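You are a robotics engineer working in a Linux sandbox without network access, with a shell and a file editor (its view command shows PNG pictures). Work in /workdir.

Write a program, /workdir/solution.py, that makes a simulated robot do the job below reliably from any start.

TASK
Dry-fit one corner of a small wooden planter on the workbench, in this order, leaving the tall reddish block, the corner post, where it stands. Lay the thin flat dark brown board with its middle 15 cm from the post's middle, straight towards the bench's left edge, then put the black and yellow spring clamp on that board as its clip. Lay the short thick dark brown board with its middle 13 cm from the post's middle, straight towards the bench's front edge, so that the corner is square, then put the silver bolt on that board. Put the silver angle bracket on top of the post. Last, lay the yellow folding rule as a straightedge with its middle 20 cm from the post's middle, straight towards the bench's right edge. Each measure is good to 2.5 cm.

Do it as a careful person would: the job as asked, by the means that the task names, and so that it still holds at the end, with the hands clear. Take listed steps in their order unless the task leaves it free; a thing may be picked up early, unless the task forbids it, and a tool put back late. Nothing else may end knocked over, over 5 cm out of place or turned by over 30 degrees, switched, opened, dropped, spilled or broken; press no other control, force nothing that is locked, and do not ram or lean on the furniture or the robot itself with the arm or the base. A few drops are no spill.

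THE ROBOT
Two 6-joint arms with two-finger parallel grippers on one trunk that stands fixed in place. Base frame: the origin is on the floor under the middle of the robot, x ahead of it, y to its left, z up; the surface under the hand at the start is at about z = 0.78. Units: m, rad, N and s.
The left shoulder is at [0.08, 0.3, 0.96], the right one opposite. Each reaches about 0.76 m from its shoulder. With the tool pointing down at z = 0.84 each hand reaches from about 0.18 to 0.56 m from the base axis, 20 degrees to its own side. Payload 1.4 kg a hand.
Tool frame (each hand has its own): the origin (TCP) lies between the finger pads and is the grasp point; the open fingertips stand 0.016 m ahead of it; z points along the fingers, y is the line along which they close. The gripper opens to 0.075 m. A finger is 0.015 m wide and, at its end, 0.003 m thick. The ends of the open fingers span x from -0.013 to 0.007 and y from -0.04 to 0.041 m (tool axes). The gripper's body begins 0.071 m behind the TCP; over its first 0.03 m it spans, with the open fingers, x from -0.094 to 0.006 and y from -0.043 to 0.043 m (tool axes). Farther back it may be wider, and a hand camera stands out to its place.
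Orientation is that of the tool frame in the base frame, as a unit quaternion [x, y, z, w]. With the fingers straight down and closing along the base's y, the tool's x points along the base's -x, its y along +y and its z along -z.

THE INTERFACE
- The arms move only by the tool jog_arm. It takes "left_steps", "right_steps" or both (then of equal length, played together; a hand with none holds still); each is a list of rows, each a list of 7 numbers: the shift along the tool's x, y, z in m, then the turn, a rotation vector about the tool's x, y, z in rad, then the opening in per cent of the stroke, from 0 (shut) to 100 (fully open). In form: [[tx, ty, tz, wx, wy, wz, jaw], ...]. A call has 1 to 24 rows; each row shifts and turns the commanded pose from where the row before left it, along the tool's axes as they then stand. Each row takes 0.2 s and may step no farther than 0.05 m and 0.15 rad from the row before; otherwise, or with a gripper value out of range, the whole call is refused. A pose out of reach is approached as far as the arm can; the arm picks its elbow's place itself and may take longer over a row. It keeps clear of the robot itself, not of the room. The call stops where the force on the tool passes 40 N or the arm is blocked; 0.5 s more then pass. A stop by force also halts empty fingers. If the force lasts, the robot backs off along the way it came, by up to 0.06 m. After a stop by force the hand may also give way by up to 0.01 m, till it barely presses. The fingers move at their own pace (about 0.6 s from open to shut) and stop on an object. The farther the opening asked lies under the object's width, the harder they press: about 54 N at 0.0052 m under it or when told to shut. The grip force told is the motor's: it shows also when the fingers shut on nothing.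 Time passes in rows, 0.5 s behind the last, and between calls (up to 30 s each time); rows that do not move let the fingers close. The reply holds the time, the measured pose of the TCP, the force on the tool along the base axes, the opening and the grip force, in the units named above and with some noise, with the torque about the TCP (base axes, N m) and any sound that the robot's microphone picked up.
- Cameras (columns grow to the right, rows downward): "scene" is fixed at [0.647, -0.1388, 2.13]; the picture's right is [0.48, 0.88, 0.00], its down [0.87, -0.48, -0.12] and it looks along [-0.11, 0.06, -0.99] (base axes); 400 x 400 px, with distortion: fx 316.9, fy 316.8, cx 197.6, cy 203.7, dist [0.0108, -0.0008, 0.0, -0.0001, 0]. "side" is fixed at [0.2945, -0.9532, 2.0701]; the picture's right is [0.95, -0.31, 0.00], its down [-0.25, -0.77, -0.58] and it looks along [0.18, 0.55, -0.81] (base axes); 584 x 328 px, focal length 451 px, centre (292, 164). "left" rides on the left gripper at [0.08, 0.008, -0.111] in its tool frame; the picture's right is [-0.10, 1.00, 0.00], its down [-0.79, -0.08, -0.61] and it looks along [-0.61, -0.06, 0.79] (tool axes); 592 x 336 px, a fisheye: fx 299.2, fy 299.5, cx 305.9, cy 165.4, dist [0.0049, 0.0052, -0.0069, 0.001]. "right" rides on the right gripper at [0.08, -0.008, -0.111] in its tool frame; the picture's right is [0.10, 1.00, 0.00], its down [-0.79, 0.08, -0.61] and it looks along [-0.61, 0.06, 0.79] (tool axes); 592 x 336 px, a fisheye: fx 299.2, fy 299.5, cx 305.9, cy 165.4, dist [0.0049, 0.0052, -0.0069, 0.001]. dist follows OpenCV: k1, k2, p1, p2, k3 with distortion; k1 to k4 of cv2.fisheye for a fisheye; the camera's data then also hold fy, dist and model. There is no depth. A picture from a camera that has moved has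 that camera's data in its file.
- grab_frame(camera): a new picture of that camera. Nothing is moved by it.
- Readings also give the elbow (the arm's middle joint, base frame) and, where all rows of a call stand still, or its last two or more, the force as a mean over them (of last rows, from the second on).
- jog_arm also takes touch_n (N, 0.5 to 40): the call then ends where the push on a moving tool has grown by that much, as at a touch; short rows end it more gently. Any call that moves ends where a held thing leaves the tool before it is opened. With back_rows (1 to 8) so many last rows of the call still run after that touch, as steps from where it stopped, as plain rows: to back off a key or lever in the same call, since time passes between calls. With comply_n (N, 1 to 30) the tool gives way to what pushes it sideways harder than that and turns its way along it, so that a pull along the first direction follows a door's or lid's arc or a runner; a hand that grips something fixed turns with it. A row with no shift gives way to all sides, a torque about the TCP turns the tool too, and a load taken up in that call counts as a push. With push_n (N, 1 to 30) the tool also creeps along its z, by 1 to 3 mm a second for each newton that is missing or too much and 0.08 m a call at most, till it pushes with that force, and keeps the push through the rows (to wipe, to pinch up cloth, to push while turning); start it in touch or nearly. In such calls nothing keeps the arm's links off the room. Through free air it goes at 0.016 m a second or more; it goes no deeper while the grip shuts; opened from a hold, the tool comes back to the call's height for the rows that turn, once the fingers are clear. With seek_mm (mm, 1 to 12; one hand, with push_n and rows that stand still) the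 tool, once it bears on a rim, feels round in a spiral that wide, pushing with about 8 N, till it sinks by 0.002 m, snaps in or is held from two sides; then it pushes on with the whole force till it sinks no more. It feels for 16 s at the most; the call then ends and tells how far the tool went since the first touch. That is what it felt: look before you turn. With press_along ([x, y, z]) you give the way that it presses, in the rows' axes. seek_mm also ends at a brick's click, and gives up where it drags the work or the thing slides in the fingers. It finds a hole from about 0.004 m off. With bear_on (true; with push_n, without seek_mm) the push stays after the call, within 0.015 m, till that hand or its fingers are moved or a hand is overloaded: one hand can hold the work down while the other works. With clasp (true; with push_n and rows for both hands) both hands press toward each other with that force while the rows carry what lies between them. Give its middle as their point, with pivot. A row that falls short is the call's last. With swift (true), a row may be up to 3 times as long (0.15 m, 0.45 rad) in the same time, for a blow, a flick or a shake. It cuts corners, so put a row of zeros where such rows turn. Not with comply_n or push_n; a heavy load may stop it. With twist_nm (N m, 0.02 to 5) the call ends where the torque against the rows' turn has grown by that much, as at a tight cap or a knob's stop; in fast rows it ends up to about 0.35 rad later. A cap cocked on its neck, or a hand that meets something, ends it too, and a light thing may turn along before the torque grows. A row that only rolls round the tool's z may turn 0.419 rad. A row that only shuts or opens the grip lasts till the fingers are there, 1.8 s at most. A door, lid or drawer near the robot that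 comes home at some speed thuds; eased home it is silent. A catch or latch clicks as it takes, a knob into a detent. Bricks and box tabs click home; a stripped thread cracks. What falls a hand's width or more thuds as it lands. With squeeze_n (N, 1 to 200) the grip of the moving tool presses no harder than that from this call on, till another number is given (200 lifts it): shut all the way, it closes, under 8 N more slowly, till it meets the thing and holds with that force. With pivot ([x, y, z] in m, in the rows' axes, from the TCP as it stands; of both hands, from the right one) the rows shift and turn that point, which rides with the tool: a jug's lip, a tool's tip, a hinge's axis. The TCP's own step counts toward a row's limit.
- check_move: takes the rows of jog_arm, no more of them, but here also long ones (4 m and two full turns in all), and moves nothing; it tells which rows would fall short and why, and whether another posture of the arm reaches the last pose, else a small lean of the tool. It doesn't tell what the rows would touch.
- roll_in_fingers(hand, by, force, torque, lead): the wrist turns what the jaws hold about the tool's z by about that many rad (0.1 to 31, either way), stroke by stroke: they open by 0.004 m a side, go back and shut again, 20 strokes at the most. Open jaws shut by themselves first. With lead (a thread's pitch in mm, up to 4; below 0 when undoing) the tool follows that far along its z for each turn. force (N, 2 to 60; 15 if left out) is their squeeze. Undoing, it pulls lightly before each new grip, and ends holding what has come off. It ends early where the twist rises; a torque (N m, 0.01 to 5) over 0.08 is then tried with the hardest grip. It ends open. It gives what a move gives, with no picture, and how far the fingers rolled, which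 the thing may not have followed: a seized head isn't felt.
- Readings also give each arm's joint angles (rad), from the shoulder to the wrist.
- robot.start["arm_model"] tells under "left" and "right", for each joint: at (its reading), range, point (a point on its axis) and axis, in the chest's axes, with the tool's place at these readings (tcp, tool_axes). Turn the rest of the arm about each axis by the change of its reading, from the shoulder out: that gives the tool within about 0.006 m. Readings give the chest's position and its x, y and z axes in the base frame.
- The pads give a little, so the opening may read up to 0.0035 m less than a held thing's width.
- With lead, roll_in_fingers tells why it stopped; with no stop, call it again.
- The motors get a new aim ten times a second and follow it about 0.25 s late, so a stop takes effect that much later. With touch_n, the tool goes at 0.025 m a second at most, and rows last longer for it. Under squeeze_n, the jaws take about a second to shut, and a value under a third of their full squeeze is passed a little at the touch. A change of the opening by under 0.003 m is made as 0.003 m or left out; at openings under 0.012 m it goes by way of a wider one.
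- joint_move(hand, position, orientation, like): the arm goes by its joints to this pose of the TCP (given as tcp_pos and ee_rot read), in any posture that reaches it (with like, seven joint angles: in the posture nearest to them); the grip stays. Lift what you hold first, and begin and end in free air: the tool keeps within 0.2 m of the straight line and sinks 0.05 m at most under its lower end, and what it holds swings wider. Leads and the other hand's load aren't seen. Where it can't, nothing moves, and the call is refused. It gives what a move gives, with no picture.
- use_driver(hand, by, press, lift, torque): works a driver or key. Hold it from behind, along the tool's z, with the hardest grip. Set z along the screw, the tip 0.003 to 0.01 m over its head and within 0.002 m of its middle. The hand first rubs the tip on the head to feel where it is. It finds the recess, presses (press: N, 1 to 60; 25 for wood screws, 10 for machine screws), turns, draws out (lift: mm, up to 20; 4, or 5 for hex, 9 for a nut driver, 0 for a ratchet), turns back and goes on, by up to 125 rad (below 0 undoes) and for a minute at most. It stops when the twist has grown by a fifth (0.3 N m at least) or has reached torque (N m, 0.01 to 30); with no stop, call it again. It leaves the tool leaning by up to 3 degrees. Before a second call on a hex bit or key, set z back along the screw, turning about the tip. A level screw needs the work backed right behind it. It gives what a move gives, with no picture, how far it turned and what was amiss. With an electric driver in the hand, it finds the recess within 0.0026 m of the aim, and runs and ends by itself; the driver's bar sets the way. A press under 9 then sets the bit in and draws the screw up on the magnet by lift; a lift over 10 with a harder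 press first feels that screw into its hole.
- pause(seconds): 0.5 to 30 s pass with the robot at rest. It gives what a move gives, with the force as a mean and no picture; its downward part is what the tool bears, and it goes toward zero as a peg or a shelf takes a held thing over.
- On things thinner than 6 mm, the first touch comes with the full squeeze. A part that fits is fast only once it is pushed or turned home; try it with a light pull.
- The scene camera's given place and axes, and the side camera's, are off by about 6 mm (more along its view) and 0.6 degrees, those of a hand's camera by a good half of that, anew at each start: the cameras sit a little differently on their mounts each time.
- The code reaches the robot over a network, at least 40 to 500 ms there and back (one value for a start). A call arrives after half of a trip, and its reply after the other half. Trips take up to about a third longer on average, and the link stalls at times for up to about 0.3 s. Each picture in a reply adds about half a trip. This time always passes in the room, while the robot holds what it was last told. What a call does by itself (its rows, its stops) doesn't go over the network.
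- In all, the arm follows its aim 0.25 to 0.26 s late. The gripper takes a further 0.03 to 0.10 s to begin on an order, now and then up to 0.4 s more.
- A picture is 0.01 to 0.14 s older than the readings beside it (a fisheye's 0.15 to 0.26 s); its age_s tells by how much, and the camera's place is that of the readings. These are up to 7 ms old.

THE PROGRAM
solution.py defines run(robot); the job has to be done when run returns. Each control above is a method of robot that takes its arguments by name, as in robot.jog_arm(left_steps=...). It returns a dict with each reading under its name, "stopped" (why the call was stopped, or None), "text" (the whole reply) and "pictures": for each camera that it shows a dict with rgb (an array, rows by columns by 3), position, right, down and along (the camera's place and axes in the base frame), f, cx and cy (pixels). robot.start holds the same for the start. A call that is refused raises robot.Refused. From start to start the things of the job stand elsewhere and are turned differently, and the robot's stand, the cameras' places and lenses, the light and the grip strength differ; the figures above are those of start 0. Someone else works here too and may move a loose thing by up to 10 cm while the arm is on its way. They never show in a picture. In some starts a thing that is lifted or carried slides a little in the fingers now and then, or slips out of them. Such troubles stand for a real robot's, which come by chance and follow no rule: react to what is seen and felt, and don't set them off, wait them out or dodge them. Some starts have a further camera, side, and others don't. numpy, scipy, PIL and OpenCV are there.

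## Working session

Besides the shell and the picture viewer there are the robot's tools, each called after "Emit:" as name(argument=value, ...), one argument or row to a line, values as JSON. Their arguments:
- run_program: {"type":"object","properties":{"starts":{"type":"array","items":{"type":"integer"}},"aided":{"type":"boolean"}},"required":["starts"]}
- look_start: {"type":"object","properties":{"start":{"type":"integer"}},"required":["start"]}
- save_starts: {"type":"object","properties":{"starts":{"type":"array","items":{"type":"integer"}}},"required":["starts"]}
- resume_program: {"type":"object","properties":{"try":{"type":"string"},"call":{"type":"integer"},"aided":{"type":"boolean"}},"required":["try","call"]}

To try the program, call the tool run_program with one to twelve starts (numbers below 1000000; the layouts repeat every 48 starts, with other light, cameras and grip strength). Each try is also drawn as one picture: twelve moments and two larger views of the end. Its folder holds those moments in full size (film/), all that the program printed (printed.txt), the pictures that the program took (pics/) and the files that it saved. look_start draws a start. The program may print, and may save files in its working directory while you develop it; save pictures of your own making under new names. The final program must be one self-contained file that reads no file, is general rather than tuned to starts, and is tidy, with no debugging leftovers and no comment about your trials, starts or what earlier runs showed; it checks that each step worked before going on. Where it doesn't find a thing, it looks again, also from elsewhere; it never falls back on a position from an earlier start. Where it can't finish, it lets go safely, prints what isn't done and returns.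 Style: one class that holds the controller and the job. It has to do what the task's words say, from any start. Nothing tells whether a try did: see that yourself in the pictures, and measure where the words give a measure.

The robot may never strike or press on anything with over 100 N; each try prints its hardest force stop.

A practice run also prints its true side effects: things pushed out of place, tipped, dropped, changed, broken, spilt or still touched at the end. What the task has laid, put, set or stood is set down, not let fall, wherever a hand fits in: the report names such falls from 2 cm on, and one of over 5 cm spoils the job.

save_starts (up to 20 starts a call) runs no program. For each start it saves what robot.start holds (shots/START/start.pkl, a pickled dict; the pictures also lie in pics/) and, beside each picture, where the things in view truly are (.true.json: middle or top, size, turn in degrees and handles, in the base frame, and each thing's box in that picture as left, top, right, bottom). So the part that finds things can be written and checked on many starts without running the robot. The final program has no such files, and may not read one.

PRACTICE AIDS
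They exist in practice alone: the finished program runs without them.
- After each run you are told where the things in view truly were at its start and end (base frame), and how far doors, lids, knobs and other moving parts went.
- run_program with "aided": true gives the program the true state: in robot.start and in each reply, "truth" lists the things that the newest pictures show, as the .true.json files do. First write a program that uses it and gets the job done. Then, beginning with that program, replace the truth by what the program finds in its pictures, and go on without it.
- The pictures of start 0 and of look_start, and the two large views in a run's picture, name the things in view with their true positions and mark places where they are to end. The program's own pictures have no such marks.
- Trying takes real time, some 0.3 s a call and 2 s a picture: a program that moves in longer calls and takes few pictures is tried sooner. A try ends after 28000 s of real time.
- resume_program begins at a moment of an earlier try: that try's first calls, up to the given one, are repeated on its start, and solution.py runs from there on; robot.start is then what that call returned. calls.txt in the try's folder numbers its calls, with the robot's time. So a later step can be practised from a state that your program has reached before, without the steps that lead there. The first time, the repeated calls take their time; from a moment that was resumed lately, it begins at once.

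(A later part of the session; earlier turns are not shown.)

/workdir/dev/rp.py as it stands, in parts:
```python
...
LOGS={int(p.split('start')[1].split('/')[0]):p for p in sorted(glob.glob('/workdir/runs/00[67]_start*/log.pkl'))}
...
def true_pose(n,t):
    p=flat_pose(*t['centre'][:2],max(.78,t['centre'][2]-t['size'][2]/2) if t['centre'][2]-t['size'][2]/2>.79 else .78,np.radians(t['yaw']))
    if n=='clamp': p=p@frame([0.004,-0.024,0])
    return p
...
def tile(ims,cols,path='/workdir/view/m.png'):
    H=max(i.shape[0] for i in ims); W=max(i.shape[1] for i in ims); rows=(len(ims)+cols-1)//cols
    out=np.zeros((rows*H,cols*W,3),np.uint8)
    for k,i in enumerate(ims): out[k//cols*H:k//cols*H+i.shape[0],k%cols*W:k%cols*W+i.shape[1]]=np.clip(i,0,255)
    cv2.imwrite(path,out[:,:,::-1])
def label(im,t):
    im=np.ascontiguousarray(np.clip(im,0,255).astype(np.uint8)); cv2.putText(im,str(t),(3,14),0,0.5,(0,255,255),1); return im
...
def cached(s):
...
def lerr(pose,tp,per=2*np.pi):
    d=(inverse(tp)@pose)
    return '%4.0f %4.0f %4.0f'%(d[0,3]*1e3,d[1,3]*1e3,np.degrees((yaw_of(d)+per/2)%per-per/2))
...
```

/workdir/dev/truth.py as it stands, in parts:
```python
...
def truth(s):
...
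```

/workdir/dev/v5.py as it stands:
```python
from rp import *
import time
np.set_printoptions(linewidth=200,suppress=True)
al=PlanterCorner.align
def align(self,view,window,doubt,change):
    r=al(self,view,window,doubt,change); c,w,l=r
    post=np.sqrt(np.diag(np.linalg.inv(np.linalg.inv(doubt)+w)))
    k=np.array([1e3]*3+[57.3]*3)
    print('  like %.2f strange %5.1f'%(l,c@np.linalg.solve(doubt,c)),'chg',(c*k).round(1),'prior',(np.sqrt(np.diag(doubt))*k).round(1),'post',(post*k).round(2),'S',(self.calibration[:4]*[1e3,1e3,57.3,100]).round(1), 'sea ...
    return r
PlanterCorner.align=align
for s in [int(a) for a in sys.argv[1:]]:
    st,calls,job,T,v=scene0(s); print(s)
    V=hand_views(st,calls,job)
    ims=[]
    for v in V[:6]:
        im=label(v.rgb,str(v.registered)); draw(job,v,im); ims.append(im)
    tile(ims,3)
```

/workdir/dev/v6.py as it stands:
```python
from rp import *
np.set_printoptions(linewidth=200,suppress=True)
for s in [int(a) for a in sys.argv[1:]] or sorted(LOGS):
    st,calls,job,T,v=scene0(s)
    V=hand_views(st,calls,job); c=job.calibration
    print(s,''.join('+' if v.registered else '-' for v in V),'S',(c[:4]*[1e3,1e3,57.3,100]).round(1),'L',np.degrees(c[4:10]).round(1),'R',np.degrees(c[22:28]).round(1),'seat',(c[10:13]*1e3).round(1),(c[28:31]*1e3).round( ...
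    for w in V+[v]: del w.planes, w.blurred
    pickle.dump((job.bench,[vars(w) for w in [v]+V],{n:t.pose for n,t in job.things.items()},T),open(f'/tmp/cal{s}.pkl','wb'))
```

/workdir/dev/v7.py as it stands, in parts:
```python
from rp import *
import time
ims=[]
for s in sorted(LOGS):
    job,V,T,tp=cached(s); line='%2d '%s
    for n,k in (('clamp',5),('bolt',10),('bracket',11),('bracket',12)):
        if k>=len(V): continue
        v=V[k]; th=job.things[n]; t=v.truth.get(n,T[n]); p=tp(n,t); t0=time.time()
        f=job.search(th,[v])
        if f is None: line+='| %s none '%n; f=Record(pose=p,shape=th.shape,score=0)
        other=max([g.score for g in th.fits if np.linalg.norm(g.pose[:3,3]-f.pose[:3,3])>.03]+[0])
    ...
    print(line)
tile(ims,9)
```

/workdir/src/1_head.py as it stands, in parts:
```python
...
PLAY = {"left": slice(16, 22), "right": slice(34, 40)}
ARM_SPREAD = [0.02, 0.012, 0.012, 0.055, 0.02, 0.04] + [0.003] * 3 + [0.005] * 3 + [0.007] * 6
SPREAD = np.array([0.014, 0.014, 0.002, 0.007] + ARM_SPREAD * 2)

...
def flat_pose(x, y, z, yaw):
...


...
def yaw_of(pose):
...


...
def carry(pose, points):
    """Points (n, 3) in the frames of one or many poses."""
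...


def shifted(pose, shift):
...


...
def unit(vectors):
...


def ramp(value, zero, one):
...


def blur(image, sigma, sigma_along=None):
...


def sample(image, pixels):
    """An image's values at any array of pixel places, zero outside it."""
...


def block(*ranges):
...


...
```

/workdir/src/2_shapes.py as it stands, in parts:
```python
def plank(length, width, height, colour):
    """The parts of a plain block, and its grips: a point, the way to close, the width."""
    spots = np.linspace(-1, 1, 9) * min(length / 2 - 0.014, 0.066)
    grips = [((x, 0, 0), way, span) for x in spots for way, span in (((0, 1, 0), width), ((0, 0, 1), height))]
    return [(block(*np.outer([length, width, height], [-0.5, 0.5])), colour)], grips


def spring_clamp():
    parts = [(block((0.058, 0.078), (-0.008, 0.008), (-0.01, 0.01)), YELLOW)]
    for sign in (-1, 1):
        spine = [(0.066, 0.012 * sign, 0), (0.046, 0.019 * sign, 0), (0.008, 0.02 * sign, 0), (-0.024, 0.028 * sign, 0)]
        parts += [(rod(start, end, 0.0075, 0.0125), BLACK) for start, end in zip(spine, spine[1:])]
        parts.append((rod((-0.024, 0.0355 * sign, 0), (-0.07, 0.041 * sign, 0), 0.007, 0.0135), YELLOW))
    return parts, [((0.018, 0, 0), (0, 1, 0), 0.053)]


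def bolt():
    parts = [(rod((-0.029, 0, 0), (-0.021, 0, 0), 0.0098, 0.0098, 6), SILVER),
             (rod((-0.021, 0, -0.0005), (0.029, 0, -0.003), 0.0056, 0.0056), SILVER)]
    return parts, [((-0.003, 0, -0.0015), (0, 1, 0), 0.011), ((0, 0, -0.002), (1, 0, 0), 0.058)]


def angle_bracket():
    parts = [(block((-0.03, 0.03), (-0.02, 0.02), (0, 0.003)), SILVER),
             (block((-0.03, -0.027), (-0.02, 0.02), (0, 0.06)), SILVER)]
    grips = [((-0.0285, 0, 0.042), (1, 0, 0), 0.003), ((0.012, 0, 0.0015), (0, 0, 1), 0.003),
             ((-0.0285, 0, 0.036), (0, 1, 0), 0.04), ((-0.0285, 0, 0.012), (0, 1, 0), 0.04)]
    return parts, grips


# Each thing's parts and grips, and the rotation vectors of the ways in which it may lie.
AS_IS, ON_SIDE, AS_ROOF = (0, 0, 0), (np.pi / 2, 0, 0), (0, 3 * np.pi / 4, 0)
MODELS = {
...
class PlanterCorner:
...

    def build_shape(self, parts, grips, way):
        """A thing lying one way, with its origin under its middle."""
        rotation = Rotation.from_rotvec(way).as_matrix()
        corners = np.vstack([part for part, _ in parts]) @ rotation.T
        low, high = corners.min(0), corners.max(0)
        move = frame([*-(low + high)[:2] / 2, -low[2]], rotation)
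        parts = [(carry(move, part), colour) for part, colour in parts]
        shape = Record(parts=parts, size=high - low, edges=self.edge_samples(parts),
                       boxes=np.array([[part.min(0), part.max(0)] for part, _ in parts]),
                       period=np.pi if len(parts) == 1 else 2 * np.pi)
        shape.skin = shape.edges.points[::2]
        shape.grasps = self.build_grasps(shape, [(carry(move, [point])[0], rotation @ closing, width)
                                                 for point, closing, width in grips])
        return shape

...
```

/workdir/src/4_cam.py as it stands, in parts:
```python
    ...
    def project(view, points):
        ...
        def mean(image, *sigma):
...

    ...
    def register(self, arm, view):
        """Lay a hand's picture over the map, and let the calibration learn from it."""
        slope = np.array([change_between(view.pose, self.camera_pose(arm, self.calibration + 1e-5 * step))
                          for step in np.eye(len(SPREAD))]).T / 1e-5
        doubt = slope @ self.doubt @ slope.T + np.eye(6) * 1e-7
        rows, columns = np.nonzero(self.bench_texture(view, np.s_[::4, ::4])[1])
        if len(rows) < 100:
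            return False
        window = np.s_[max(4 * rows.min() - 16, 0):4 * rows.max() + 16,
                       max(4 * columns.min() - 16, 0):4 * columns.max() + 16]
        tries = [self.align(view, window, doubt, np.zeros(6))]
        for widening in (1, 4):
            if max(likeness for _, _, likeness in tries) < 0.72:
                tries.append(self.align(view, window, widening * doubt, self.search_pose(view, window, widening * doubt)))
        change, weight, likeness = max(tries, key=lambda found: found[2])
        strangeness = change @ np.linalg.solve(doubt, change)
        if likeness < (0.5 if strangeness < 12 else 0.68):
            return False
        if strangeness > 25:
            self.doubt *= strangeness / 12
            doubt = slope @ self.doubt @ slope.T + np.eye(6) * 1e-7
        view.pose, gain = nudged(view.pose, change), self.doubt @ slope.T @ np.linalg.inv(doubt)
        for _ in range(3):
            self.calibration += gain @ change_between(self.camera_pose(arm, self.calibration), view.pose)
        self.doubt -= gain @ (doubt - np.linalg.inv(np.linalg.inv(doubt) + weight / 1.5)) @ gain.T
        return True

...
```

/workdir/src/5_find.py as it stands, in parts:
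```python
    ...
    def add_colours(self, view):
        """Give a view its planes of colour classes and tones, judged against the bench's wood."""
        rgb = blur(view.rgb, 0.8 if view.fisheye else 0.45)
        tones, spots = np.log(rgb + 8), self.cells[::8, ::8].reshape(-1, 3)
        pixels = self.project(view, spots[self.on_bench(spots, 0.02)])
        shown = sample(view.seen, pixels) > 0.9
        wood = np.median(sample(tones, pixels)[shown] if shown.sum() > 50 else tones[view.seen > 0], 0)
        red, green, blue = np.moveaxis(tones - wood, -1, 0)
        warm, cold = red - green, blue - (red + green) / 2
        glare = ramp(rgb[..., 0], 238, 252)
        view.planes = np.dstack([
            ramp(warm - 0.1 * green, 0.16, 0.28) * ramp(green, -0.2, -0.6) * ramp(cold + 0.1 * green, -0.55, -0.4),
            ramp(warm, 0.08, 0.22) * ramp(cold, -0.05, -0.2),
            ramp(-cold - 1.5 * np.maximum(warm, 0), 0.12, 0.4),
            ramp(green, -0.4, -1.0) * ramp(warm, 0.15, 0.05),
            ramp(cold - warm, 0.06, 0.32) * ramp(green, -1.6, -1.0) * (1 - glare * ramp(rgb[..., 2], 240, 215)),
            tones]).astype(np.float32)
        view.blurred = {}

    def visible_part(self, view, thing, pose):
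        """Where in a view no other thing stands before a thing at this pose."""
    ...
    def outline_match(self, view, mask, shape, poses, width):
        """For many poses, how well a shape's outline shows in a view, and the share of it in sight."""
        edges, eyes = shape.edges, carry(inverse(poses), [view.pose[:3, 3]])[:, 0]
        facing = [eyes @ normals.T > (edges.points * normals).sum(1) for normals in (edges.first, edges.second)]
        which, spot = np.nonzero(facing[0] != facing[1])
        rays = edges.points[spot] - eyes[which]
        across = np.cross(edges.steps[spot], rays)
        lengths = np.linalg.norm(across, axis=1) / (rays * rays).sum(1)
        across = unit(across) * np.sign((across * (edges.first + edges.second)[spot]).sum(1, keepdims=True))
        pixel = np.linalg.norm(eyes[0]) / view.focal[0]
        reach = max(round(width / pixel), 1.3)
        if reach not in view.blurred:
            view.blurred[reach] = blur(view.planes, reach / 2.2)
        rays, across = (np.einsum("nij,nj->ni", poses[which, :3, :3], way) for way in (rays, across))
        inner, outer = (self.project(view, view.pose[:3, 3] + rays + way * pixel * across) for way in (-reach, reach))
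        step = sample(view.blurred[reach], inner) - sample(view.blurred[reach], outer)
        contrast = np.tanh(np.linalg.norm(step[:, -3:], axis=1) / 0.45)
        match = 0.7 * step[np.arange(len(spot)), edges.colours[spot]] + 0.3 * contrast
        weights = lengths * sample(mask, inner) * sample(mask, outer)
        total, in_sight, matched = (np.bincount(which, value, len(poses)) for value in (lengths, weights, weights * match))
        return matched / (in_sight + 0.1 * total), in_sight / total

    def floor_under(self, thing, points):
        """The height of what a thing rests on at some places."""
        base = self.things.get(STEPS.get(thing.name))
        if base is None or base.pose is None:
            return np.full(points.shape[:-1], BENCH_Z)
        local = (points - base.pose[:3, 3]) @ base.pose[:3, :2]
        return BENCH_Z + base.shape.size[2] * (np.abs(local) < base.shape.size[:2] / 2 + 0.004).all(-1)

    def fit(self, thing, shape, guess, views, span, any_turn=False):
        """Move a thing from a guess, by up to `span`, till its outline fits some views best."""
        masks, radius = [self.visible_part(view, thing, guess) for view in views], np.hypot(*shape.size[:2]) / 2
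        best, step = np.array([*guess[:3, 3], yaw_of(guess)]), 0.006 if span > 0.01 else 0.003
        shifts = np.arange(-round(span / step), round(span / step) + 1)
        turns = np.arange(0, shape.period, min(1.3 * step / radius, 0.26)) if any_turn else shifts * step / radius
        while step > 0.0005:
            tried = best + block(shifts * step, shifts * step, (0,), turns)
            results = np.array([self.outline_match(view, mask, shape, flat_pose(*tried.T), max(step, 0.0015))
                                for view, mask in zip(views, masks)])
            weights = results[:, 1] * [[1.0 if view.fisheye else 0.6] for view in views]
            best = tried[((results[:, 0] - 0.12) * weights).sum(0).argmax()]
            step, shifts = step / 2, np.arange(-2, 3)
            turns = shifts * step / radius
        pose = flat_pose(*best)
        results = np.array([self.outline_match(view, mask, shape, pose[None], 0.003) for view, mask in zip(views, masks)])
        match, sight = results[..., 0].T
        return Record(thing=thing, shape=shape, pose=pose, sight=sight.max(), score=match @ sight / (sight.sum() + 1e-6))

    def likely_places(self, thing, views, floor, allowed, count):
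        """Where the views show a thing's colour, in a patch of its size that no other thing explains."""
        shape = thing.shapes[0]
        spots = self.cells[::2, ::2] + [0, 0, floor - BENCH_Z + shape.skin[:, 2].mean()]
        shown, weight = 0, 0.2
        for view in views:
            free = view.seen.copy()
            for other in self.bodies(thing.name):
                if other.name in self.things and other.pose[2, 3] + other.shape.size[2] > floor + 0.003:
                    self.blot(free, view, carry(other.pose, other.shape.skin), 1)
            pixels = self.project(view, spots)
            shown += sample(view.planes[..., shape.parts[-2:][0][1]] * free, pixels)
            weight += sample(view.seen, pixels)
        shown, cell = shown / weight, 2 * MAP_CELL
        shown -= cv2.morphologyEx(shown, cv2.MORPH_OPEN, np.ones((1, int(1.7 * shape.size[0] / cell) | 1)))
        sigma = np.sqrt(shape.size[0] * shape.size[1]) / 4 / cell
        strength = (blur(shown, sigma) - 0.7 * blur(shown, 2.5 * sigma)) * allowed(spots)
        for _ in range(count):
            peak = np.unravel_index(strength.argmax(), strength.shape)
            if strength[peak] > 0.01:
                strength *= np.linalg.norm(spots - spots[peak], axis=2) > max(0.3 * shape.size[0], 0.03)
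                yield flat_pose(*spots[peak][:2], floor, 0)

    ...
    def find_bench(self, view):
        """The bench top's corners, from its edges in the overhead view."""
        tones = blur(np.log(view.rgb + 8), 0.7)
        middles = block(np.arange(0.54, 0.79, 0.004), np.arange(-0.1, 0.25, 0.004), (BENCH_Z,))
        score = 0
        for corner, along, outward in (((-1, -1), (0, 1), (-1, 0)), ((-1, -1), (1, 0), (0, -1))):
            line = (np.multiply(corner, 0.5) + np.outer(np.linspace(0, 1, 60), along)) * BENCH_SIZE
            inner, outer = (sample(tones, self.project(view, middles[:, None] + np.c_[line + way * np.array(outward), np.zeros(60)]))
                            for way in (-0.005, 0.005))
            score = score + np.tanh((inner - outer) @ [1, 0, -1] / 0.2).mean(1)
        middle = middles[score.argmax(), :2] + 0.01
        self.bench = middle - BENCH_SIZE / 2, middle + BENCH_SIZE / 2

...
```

View /workdir/view/m.png

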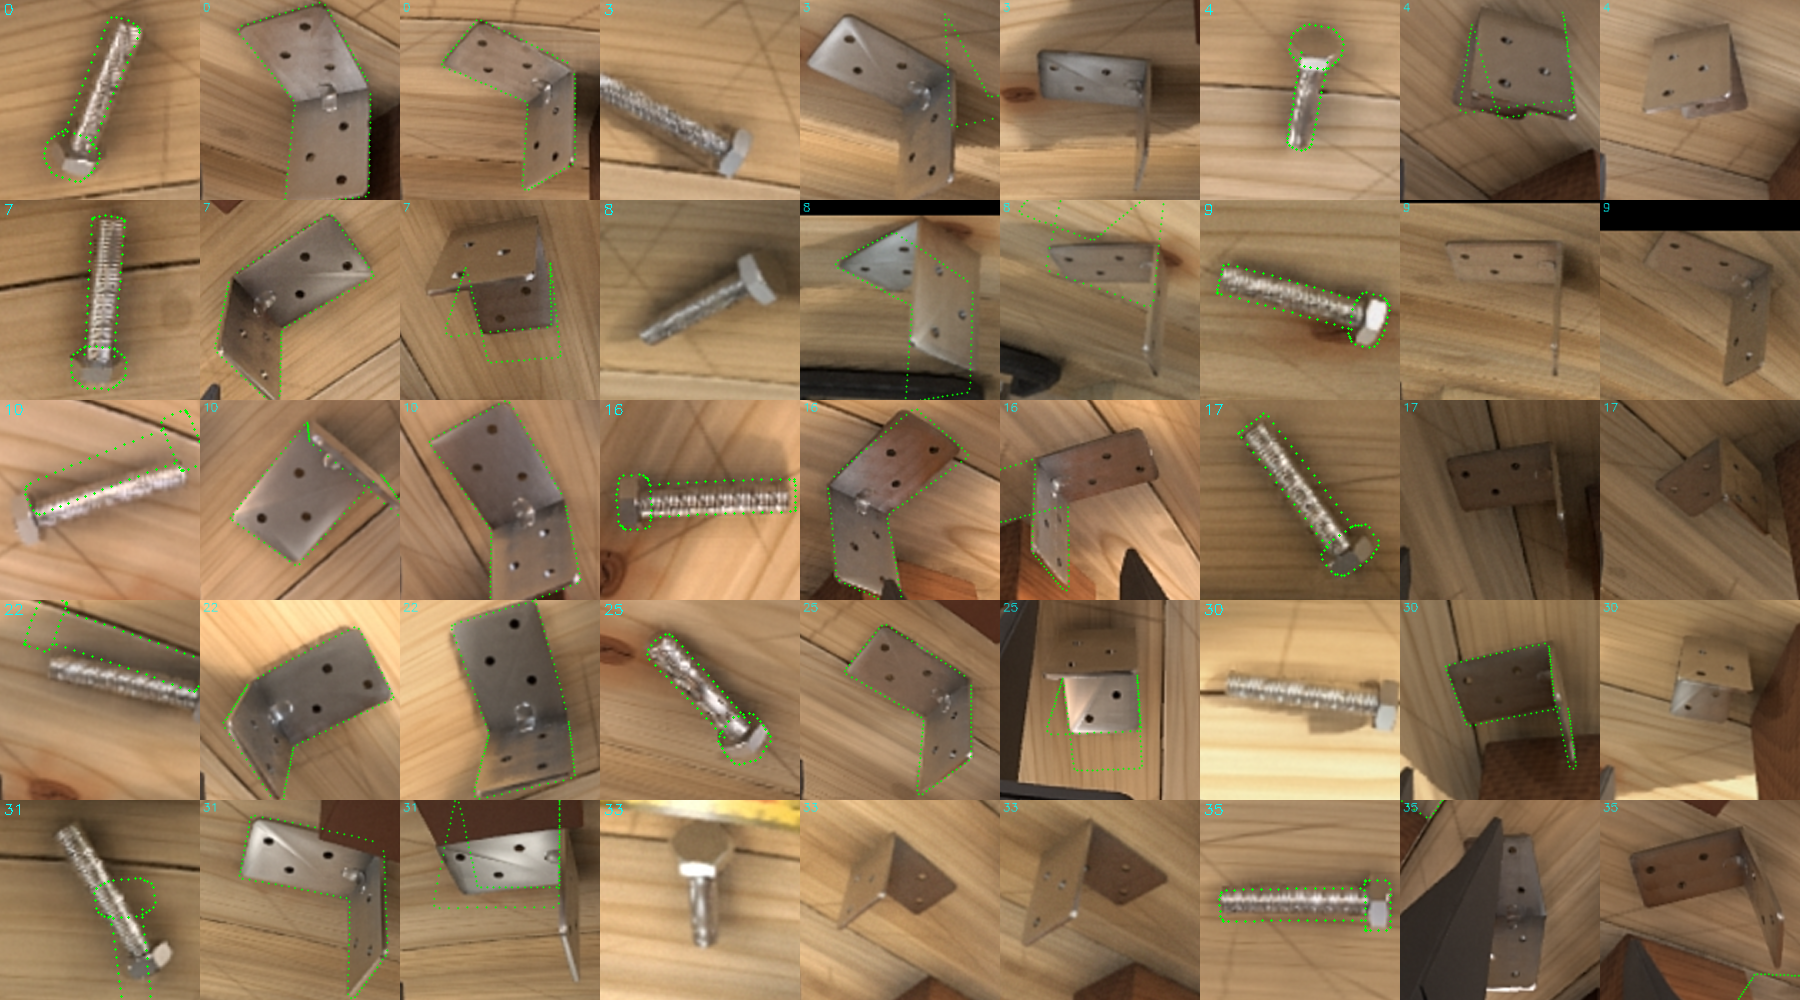

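```bash
cd /workdir
cd dev; export OMP_NUM_THREADS=1; sed -i 's/for v in V\[:6\]/for v in V[4:10]/' v5.py; timeout 550 python v5.py 3 | cut -c1-170 | head -24
```

```text
3
  like 0.51 strange   4.9 chg [22.7 -4.2 -0.4  1.4  2.   0.4] prior [16.  16.1  8.2  1.3  3.4  2.6] post [1.44 1.58 1.33 0.17 0.26 0.1 ] S [0. 0. 0. 0.] 
  like 0.58 strange   7.0 chg [21.8 -8.3  4.8  2.1  2.3  0.9] prior [16.  16.1  8.2  1.3  3.4  2.6] post [1.21 1.29 0.94 0.13 0.22 0.07] S [0. 0. 0. 0.] search
  like 0.55 strange   1.9 chg [ 21.2 -10.7   4.    2.3   2.2   1. ] prior [32.  32.1 16.3  2.5  6.8  5.3] post [1.26 1.45 1.07 0.14 0.23 0.09] S [0. 0. 0. 0.] search
  like 0.59 strange   4.9 chg [3.4 0.4 1.4 0.7 0.9 0.2] prior [3.4 4.6 4.5 0.7 1.  0.8] post [1.05 1.24 0.96 0.16 0.12 0.11] S [26.2 -7.8 -0.  -0.1] 
  like 0.59 strange   4.9 chg [3.4 0.4 1.4 0.7 0.9 0.2] prior [3.4 4.6 4.5 0.7 1.  0.8] post [1.05 1.24 0.96 0.16 0.12 0.11] S [26.2 -7.8 -0.  -0.1] search
  like 0.59 strange   1.6 chg [4.  0.3 1.8 0.7 1.  0.2] prior [6.8 9.1 9.  1.4 2.1 1.6] post [1.15 1.37 1.03 0.18 0.13 0.12] S [26.2 -7.8 -0.  -0.1] search
  like 0.64 strange   2.7 chg [-1.3 -1.7 -0.6  0.8  0.7 -0.1] prior [3.9 3.7 3.8 0.7 0.9 0.7] post [0.8  1.3  1.36 0.16 0.14 0.09] S [ 30.7 -11.   -0.    0.3] 
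  like 0.64 strange   2.7 chg [-1.3 -1.7 -0.6  0.8  0.7 -0.1] prior [3.9 3.7 3.8 0.7 0.9 0.7] post [0.8  1.3  1.36 0.16 0.14 0.09] S [ 30.7 -11.   -0.    0.3] search
  like 0.64 strange   0.8 chg [-1.1 -2.2 -0.7  0.8  0.7 -0. ] prior [7.8 7.4 7.5 1.4 1.8 1.4] post [0.85 1.44 1.55 0.19 0.15 0.1 ] S [ 30.7 -11.   -0.    0.3] search
  like 0.55 strange   2.0 chg [-2.4  0.5  0.7  0.1  0.3 -0.4] prior [2.1 3.3 3.1 0.5 0.8 0.7] post [0.8  1.23 0.95 0.13 0.1  0.11] S [ 31.  -13.5  -0.    0.5] 
  like 0.55 strange   2.0 chg [-2.4  0.5  0.7  0.1  0.3 -0.4] prior [2.1 3.3 3.1 0.5 0.8 0.7] post [0.8  1.23 0.95 0.13 0.1  0.11] S [ 31.  -13.5  -0.    0.5] search
  like 0.55 strange   0.6 chg [-2.6  0.7  0.4  0.1  0.3 -0.4] prior [4.2 6.6 6.3 1.1 1.6 1.3] post [0.92 1.44 1.12 0.15 0.12 0.13] S [ 31.  -13.5  -0.    0.5] search
  like 0.60 strange   1.1 chg [-0.6  1.6 -1.1  0.2  0.1 -0.2] prior [2.  3.2 3.2 0.5 0.8 0.6] post [0.62 0.98 0.74 0.12 0.14 0.11] S [ 30.1 -12.8  -0.    0.4] 
  like 0.60 strange   1.1 chg [-0.6  1.6 -1.1  0.2  0.1 -0.2] prior [2.  3.2 3.2 0.5 0.8 0.6] post [0.62 0.98 0.74 0.12 0.14 0.11] S [ 30.1 -12.8  -0.    0.4] search
  like 0.60 strange   0.5 chg [-0.8  1.9 -1.5  0.1  0.  -0.2] prior [4.  6.4 6.4 1.  1.5 1.3] post [0.71 1.08 0.86 0.14 0.17 0.12] S [ 30.1 -12.8  -0.    0.4] search
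  like 0.58 strange  33.6 chg [-12.1   9.5  -2.2  -2.   -1.9   1.6] prior [8.  9.  8.  1.3 3.4 2.6] post [1.2  2.03 1.59 0.24 0.23 0.14] S [ 29.1 -12.9  -0.    0.6] 
  like 0.65 strange  31.5 chg [-11.8  12.   -0.6  -2.4  -1.7   1.5] prior [8.  9.  8.  1.3 3.4 2.6] post [1.06 1.74 1.36 0.21 0.2  0.12] S [ 29.1 -12.9  -0.    0.6] searc
  like 0.66 strange  11.3 chg [-14.2  11.9  -3.   -2.3  -2.2   1.5] prior [16.  18.1 16.1  2.5  6.8  5.3] post [1.11 1.73 1.46 0.21 0.22 0.12] S [ 29.1 -12.9  -0.    0.6]
  like 0.65 strange  20.2 chg [-7.7 11.2  7.6 -1.9 -2.1  1.5] prior [ 9.7 10.6  7.2  1.4  3.3  2.6] post [1.06 1.15 0.85 0.15 0.11 0.1 ] S [ 29.1 -12.9  -0.    0.6] 
  like 0.65 strange  20.2 chg [-7.7 11.2  7.6 -1.9 -2.1  1.5] prior [ 9.7 10.6  7.2  1.4  3.3  2.6] post [1.06 1.15 0.85 0.15 0.11 0.1 ] S [ 29.1 -12.9  -0.    0.6] searc
  like 0.65 strange   6.5 chg [-9.3 12.2  7.3 -2.  -2.3  1.4] prior [19.4 21.3 14.5  2.7  6.7  5.3] post [1.11 1.17 0.86 0.15 0.11 0.1 ] S [ 29.1 -12.9  -0.    0.6] searc
  like 0.64 strange  15.8 chg [-14.1  15.4  -6.4  -1.9  -1.9   1.2] prior [10.2  9.1  6.8  1.8  3.1  2.6] post [0.81 1.31 1.15 0.13 0.13 0.11] S [ 29.1 -12.9  -0.    0.6]
  like 0.64 strange  15.8 chg [-14.1  15.4  -6.4  -1.9  -1.9   1.2] prior [10.2  9.1  6.8  1.8  3.1  2.6] post [0.81 1.31 1.15 0.13 0.13 0.11] S [ 29.1 -12.9  -0.    0.6]
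```

View /workdir/view/m.png

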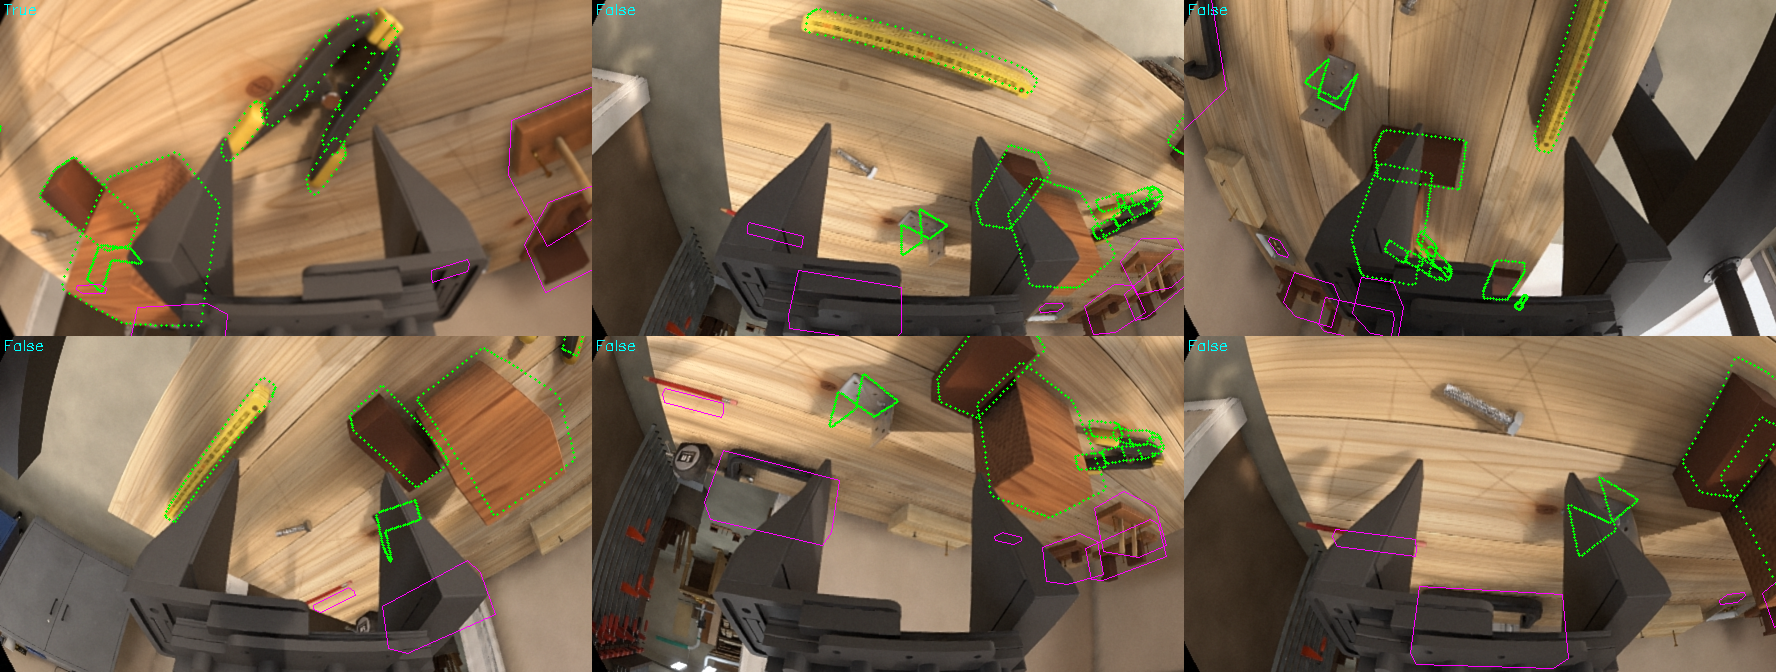

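```bash
cd /workdir; python - <<'E'
p='/workdir/src/1_head.py'; s=open(p).read()
s=s.replace("ARM_SPREAD = [0.02, 0.012, 0.012, 0.055, 0.02, 0.04] + [0.003] * 3 + [0.005] * 3 + [0.007] * 6","ARM_SPREAD = [0.022, 0.012, 0.014, 0.055, 0.03, 0.04] + [0.0035] * 3 + [0.006] * 3 + [0.007] * 6")
s=s.replace("[0.014, 0.014, 0.002, 0.007]","[0.014, 0.014, 0.004, 0.007]")
open(p,'w').write(s)
p='/workdir/src/4_cam.py'; s=open(p).read()
s=s.replace("""        for widening in (1, 4):
            if max(likeness for _, _, likeness in tries) < 0.72:
""","""        for widening, enough in ((1, 0.72), (4, 0.55)):
            if max(likeness for _, _, likeness in tries) < enough:
""")
s=s.replace("if likeness < (0.5 if strangeness < 12 else 0.68):","if likeness < (0.45 if strangeness < 10 else 0.55):")
open(p,'w').write(s)
E
cd dev; export OMP_NUM_THREADS=1
cat > v8.py <<'E'
from rp import *
ims=[]
for s,k in ((0,11),(7,11),(10,12),(22,11),(22,12),(16,11)):
    job,V,T,tp=cached(s); v=V[k]; th=job.things['bracket']
    f=job.fit(th,th.shape,tp('bracket',v.truth['angle bracket'] if 'angle bracket' in v.truth else v.truth['bracket']),[v],0.009)
    a,b=np.meshgrid(np.arange(-.035,.035,.0003),np.arange(-.025,.025,.0003))
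    for P in (np.dstack([a,b,0*a+.003]),np.dstack([0*a-.027,b,a+.03])):
        im=label(sample(v.rgb,job.project(v,P@f.pose[:3,:3].T+f.pose[:3,3])),s)
        for t in np.arange(-.03,.031,.01): cv2.line(im,(int((t+.035)/.0003),0),(int((t+.035)/.0003),6),(0,255,0),1)
        for t in np.arange(-.02,.021,.01): cv2.line(im,(0,int((t+.025)/.0003)),(6,int((t+.025)/.0003)),(0,255,0),1)
        ims.append(im)
tile(ims[0::2]+ims[1::2],6)
E
python v8.py; (timeout 550 python v6.py 0 3 4 7 8 9 10 16 > /tmp/a.txt 2>&1 &  timeout 550 python v6.py 17 22 25 30 31 33 35 > /tmp/b.txt 2>&1; wait); cat /tmp/a.txt /tmp/b.txt | cut -c1-50
```

```text
0 ++++++++++++ S [-13.3  14.2  -0.4   1.2] L [ 0.5
3 ++++++++++++ S [ 20.5 -12.3  -1.    0.4] L [-0.2
4 ++++++++++++ S [ 3.2  0.3 -0.1 -0. ] L [ 0.4  0.
7 ++++++++++++ S [-23.3   6.3  -0.8   0.7] L [-0.3
8 ++++++++++++ S [-47.3  -7.3  -0.8   0.4] L [-1.4
9 ++++++++++++ S [-16.6   3.7  -0.8  -0.6] L [-1.1
10 ++++++++++++ S [16.8 -6.4  0.   0.8] L [-1.   0
16 ++++++++++++ S [-18.7   4.8  -0.7  -0.6] L [-0.
17 ++++++++++++ S [-4.4 -4.7  0.5  0.6] L [ 1.5 -0
22 ++++++++++++ S [-4.7 14.3  1.2 -0.4] L [ 1.5 -0
25 ++++++++++++ S [4.5 0.5 0.7 0.7] L [ 0.6 -0.8  
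30 ++++++++++++ S [-12.4   0.9   0.4  -0. ] L [ 0.
31 ++++++++++++ S [17.4 10.1 -0.2 -1. ] L [0.4 0.3
33 ++++++++++++ S [ 3.4 -9.1 -0.5 -0.3] L [-0.9  0
35 ++++++++++++ S [  6.8 -13.1  -0.1   0.7] L [-0.
```

View /workdir/view/m.png

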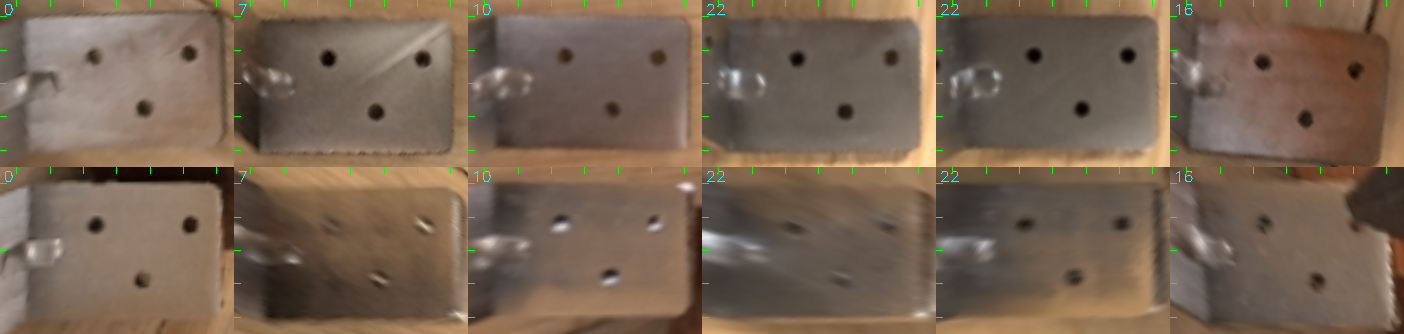

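```bash
cd /workdir; python - <<'E'
p='/workdir/src/5_find.py'; s=open(p).read()
s=s.replace("""        glare = ramp(rgb[..., 0], 238, 252)
""","")
s=s.replace("""            ramp(cold - warm, 0.06, 0.32) * ramp(green, -1.6, -1.0) * (1 - glare * ramp(rgb[..., 2], 240, 215)),
            tones]).astype(np.float32)
        view.blurred = {}
""","""            np.clip((cold - warm) / 0.35, -0.2, 2) * ramp(green, -1.6, -1.0)]).astype(np.float32)
        view.tones, view.layers = tones, {}

    @staticmethod
    def layers(view, reach):
        \"\"\"A view's colour classes, the run of its edges and its brightness, for a given reach in pixels.\"\"\"
        if reach not in view.layers:
            down, right = np.gradient(blur(view.tones, reach / 4) * max(reach / 2, 1), axis=(0, 1))
            xx, yy, xy = (blur((a * b).mean(2), reach / 2.5) for a, b in ((right, right), (down, down), (right, down)))
            run = np.dstack([xx - yy, 2 * xy]) / (xx + yy + 0.02 ** 2)[..., None]
            view.layers[reach] = blur(view.planes, reach / 2.2), run, blur(view.tones[..., 1], reach / 3)
        return view.layers[reach]
""")
a=s.index("        if reach not in view.blurred:"); b=s.index("    def floor_under(")
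s=s[:a]+'''        planes, run, light = self.layers(view, reach)
        rays, across = (np.einsum("nij,nj->ni", poses[which, :3, :3], way) for way in (rays, across))
        inner, outer = (self.project(view, view.pose[:3, 3] + rays + way * pixel * across) for way in (-reach, reach))
        step = (sample(planes, inner) - sample(planes, outer))[np.arange(len(spot)), edges.colours[spot]]
        x, y = unit(outer - inner).T
        along = (sample(run, (inner + outer) / 2) * np.c_[x * x - y * y, 2 * x * y]).sum(1)
        weights = lengths * sample(mask, inner) * sample(mask, outer)
        total, in_sight, matched = (np.bincount(which, value, len(poses)) for value in
                                    (lengths, weights, weights * (0.55 * np.clip(step, -1, 1) + 0.45 * along)))
        match = matched / (in_sight + 0.1 * total)
        if len(shape.holes) and view.fisheye:
            pixels = self.project(view, carry(poses, shape.holes.reshape(-1, 3))).reshape(len(poses), -1, 5, 2)
            tones, open_to_view = sample(light, pixels), sample(mask, pixels).min(-1)
            darker = np.tanh((tones[..., 1:].min(-1) - tones[..., 0] + 0.03) / 0.2).clip(0) * open_to_view
            match += 0.5 * darker.sum(1) / (open_to_view.sum(1) + 1)
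        return match, in_sight / total

'''+s[b:]
a=s.index("    def fit("); b=s.index("    def likely_places(")
s=s[:a]+'''    def fit(self, thing, shape, guess, views, span, any_turn=False):
        """Move a thing from a guess, by up to `span`, till its outline fits some views best."""
        masks, radius = [self.visible_part(view, thing, guess) for view in views], np.hypot(*shape.size[:2]) / 2

        def rate(places, width):
            match, sight = np.swapaxes([self.outline_match(view, mask, shape, flat_pose(*places.T), width)
                                        for view, mask in zip(views, masks)], 0, 1)
            return ((match - 0.15) * sight).sum(0), (match * sight).sum(0) / (sight.sum(0) + 1e-6), sight.max(0)

        step = 0.005 if span > 0.01 else 0.003
        shifts = np.arange(-round(span / step), round(span / step) + 1) * step
        turns = np.arange(0, shape.period, min(1.3 * step / radius, 0.2)) if any_turn else shifts / radius
        tried = block(turns, shifts, shifts, (0,))[:, [1, 2, 3, 0]] + [*guess[:3, 3], yaw_of(guess)]
        gains = rate(tried, step)[0].reshape(len(turns), -1)
        peaks = gains.max(1)
        peaks[(peaks < np.roll(peaks, 1)) | (peaks < np.roll(peaks, -1))] -= 0.05
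        best = tried[(gains.argmax(1) + np.arange(len(turns)) * gains.shape[1])[np.argsort(-peaks)[:5 if any_turn else 2]]]
        while step > 0.0006:
            step /= 2
            near = np.arange(-2, 3) * step
            tried = best[:, None] + block(near, near, (0,), near / radius)
            gains = rate(tried.reshape(-1, 4), max(step, 0.002))[0].reshape(len(best), -1)
            best = tried[np.arange(len(best)), gains.argmax(1)][np.argsort(-gains.max(1))[:(len(best) + 1) // 2]]
        _, score, sight = rate(best[:1], 0.002)
        return Record(shape=shape, pose=flat_pose(*best[0]), score=score[0], sight=sight[0])

'''+s[b:]
s=s.replace("shown += sample(view.planes[..., shape.parts[-2:][0][1]] * free, pixels)","shown += sample(view.planes[..., shape.parts[-2:][0][1]].clip(0, 1) * free, pixels)")
open(p,'w').write(s)
p='/workdir/src/1_head.py'; s=open(p).read()
s=s.replace('''    """The parts of a plain block, and its grips: a point, the way to close, the width."""''','''    """A model: its coloured convex parts, its grips (a point, the way to close, the width), its holes."""''')
s=s.replace("[-0.5, 0.5])), colour)], grips\n","[-0.5, 0.5])), colour)], grips, []\n")
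s=s.replace("return parts, [((0.018, 0, 0), (0, 1, 0), 0.053)]","return parts, [((0.018, 0, 0), (0, 1, 0), 0.053)], []")
s=s.replace("((0, 0, -0.002), (1, 0, 0), 0.058)]","((0, 0, -0.002), (1, 0, 0), 0.058)], []")
s=s.replace("0.0056, 0.0056)","0.005, 0.005)").replace("(0, 1, 0), 0.011)","(0, 1, 0), 0.01)")
s=s.replace("""((-0.0285, 0, 0.012), (0, 1, 0), 0.04)]
    return parts, grips
""","""((-0.0285, 0, 0.012), (0, 1, 0), 0.04)]
    ring = 0.0065 * np.array([(0, 0), (1, 0), (0, 1), (-1, 0), (0, -1)])
    spots = (np.array([(0.024, -0.008), (0.038, 0.008), (0.052, -0.008)])[:, None] + ring).reshape(-1, 2)
    holes = [(along - 0.03, across, 0.002) for along, across in spots] + [(-0.0285, across, along) for along, across in spots]
    return parts, grips, holes
""")
open(p,'w').write(s)
p='/workdir/src/2_shapes.py'; s=open(p).read()
s=s.replace("def build_shape(self, parts, grips, way):","def build_shape(self, parts, grips, holes, way):")
s=s.replace("period=np.pi if len(parts) == 1 else 2 * np.pi)","holes=carry(move, np.reshape(holes, (-1, 3))), period=np.pi if len(parts) == 1 else 2 * np.pi)")
open(p,'w').write(s)
E
cd dev; export OMP_NUM_THREADS=1; sed -i 's/del w.planes, w.blurred/del w.planes, w.layers, w.tones/' v6.py
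sed -i "s/if n=='clamp': p=p@frame(\[0.004,-0.024,0\])/if n=='clamp': p=p@frame([-0.002,-0.022,0])/" rp.py
cat > v7.py <<'E'
from rp import *
import time
ims=[]; rng=np.random.default_rng(0)
for s in [int(a) for a in sys.argv[1:]] or sorted(LOGS):
    job,V,T,tp=cached(s); line='%2d '%s; t0=time.time()
    for n,ks in (('clamp',[5]),('bolt',[10]),('bracket',[11]),('bracket',[12]),('bracket',[11,12])):
        v=V[ks[-1]]; th=job.things[n]; t=v.truth.get(n,T[n]); p=tp(n,t); t0=time.time()
        g=shifted(p,[*rng.uniform(-.015,.015,2),0])@flat_pose(0,0,0,rng.uniform(0,6))
        f=job.fit(th,th.shape,g,[V[k] for k in ks],0.025,True); dt=time.time()-t0
        far=max(job.fit(th,th.shape,shifted(p,d),[V[k] for k in ks],0.009).score for d in ([0,.07,0],[-.07,0,0],[0,-.07,0]))
        line+='| %s %s (%.2f %.2f) %.1fs'%(n[:4],lerr(f.pose,p),f.score,far,dt)
    print(line)
E
(timeout 550 python v7.py 0 3 4 7 8 9 10 16 > /tmp/a.txt 2>&1 &  timeout 550 python v7.py 17 22 25 30 31 33 35 > /tmp/b.txt 2>&1; wait); cat /tmp/a.txt /tmp/b.txt
```

```text
Traceback (most recent call last):
  File "/workdir/dev/v7.py", line 5, in <module>
    job,V,T,tp=cached(s); line='%2d '%s; t0=time.time()
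               ~~~~~~^^^
  File "/workdir/dev/rp.py", line 65, in cached
    if _job is None: _job=PlanterCorner(Fake(load(0)[0]))
                          ~~~~~~~~~~~~~^^^^^^^^^^^^^^^^^^
  File "prog", line 187, in __init__
TypeError: PlanterCorner.build_shape() missing 1 required positional argument: 'way'
Traceback (most recent call last):
  File "/workdir/dev/v7.py", line 5, in <module>
    job,V,T,tp=cached(s); line='%2d '%s; t0=time.time()
               ~~~~~~^^^
  File "/workdir/dev/rp.py", line 65, in cached
    if _job is None: _job=PlanterCorner(Fake(load(0)[0]))
                          ~~~~~~~~~~~~~^^^^^^^^^^^^^^^^^^
  File "prog", line 187, in __init__
TypeError: PlanterCorner.build_shape() missing 1 required positional argument: 'way'
```

```bash
cd /workdir; grep -n "return parts\|return \[(block" src/1_head.py; grep -n "0.058" src/1_head.py
```

```text
(no output)
```

```bash
cd /workdir; grep -n "return parts\|return \[(block" src/*.py | cut -c1-120; python - <<'E'
p='/workdir/src/2_shapes.py'; s=open(p).read()
s=s.replace('''    """The parts of a plain block, and its grips: a point, the way to close, the width."""''','''    """A model: its coloured convex parts, its grips (a point, the way to close, the width), its holes."""''')
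s=s.replace("[-0.5, 0.5])), colour)], grips\n","[-0.5, 0.5])), colour)], grips, []\n")
s=s.replace("return parts, [((0.018, 0, 0), (0, 1, 0), 0.053)]","return parts, [((0.018, 0, 0), (0, 1, 0), 0.053)], []")
s=s.replace("((0, 0, -0.002), (1, 0, 0), 0.058)]","((0, 0, -0.002), (1, 0, 0), 0.058)], []")
s=s.replace("0.0056, 0.0056)","0.005, 0.005)").replace("(0, 1, 0), 0.011)","(0, 1, 0), 0.01)")
s=s.replace("""((-0.0285, 0, 0.012), (0, 1, 0), 0.04)]
    return parts, grips
""","""((-0.0285, 0, 0.012), (0, 1, 0), 0.04)]
    ring = 0.0065 * np.array([(0, 0), (1, 0), (0, 1), (-1, 0), (0, -1)])
    spots = (np.array([(0.024, -0.008), (0.038, 0.008), (0.052, -0.008)])[:, None] + ring).reshape(-1, 2)
    holes = [(along - 0.03, across, 0.002) for along, across in spots] + [(-0.0285, across, along) for along, across in spots]
    return parts, grips, holes
""")
open(p,'w').write(s)
E
cd dev; export OMP_NUM_THREADS=1; (timeout 550 python v7.py 0 3 4 7 8 9 10 16 > /tmp/a.txt 2>&1 &  timeout 550 python v7.py 17 22 25 30 31 33 35 > /tmp/b.txt 2>&1; wait); cat /tmp/a.txt /tmp/b.txt
```

```text
src/2_shapes.py:5:    return [(block(*np.outer([length, width, height], [-0.5, 0.5])), colour)], grips
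src/2_shapes.py:14:    return parts, [((0.018, 0, 0), (0, 1, 0), 0.053)]
src/2_shapes.py:20:    return parts, [((-0.003, 0, -0.0015), (0, 1, 0), 0.011), ((0, 0, -0.002), (1, 0, 0), 0.058)]
src/2_shapes.py:28:    return parts, grips
 0 | clam    5   -1    0 (0.38 0.22) 1.4s| bolt   -1    0    1 (0.58 0.09) 0.3s| brac   -0   -1    1 (1.03 0.15) 0.4s| brac   -1   -2    1 (0.89 0.22) 0.4s| brac   -1   -1    2 (0.96 0.11) 0.7s
 3 | clam    1    0   -0 (0.40 0.11) 1.3s| bolt    2    3    0 (0.62 0.15) 0.3s| brac    3    3    1 (0.96 0.17) 0.4s| brac    1    3    1 (0.72 0.32) 0.4s| brac    2    3    1 (0.79 0.21) 0.7s
 4 | clam    2   -1   -0 (0.41 0.11) 1.2s| bolt   -1    1    1 (0.41 0.02) 0.3s| brac   -2    0    1 (0.54 0.18) 0.4s| brac   -1    1    0 (0.52 0.16) 0.4s| brac   -2    0    0 (0.50 0.16) 0.6s
 7 | clam   -4    2   -1 (0.36 0.15) 1.0s| bolt   -1   -0    2 (0.61 0.01) 0.3s| brac    1   -0    0 (0.83 0.15) 0.4s| brac   -0    1   -1 (0.65 0.25) 0.5s| brac    0    1   -1 (0.72 0.17) 0.7s
 8 | clam   -3   -1    1 (0.41 0.16) 1.5s| bolt    0    1    2 (0.52 0.17) 0.3s| brac   -1   -0   -1 (0.75 0.08) 0.5s| brac   -2   -0   -1 (0.60 0.11) 0.5s| brac   -2   -0   -0 (0.66 0.08) 0.8s
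 9 | clam   -0    2   -0 (0.35 0.15) 1.5s| bolt   -1    2    0 (0.63 0.17) 0.3s| brac   -0    0   -2 (0.55 0.13) 0.4s| brac    1    1    1 (0.64 0.20) 0.5s| brac    0    1   -2 (0.55 0.11) 0.9s
10 | clam   -1   -1    1 (0.34 0.15) 1.4s| bolt    1    0    2 (0.47 0.22) 0.3s| brac    3    2    0 (0.70 0.26) 0.5s| brac    3   -1    1 (0.94 0.23) 0.4s| brac    3   -0    2 (0.75 0.16) 0.8s
16 | clam    1   -3   -0 (0.37 0.16) 1.3s| bolt    1   -1   -0 (0.52 0.13) 0.3s| brac    1   -1    0 (0.79 0.16) 0.5s| brac    1    0   -2 (0.75 0.16) 0.5s| brac    1   -0   -1 (0.76 0.11) 0.7s
17 | clam  -11    9    6 (0.24 0.14) 1.5s| bolt    1   -1    2 (0.64 0.08) 0.3s| brac   -2    3   -0 (0.52 0.15) 0.4s| brac   -3    4    2 (0.30 0.12) 0.5s| brac   -2    4    0 (0.39 0.12) 0.7s
22 | clam   -2   -5    1 (0.41 0.11) 1.3s| bolt   -9   -7    2 (0.42 0.21) 0.3s| brac    8   -4   -2 (0.90 0.16) 0.4s| brac    7   -4    1 (1.01 0.14) 0.4s| brac    7   -4   -1 (0.93 0.10) 0.6s
25 | clam    7    0    1 (0.35 0.16) 1.2s| bolt   -2   -1   -0 (0.59 0.17) 0.3s| brac   -0   -1    2 (0.70 0.17) 0.4s| brac   -1   -1    1 (0.63 0.21) 0.4s| brac   25   -0   -0 (0.36 0.28) 0.6s
30 | clam    5    4   -5 (0.25 0.13) 1.2s| bolt   -3   -1    1 (0.46 0.28) 0.3s| brac   -2    2    0 (0.57 0.18) 0.5s| brac   -3    1   -1 (0.47 0.08) 0.4s| brac   -3    3    0 (0.47 0.14) 0.8s
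31 | clam    0    1   -0 (0.36 0.24) 1.4s| bolt   -1   -2    2 (0.62 0.07) 0.4s| brac   -1   -1    1 (0.85 0.10) 0.4s| brac   -2   -3   -2 (0.62 0.31) 0.4s| brac   -1   -1    0 (0.72 0.10) 0.8s
33 | clam   -1   -1   -1 (0.45 0.19) 1.8s| bolt    1   -0    1 (0.46 0.04) 0.3s| brac    0    1    1 (0.34 0.15) 0.4s| brac    0    1   -2 (0.38 0.13) 0.5s| brac    0    1   -1 (0.35 0.11) 0.8s
35 | clam    3   -0   -1 (0.36 0.07) 1.5s| bolt   -1    2    1 (0.58 0.16) 0.3s| brac    6   -2   -1 (0.85 0.16) 0.5s| brac   -0    1    0 (0.57 0.21) 0.5s| brac    0   -0    0 (0.52 0.12) 0.8s
```

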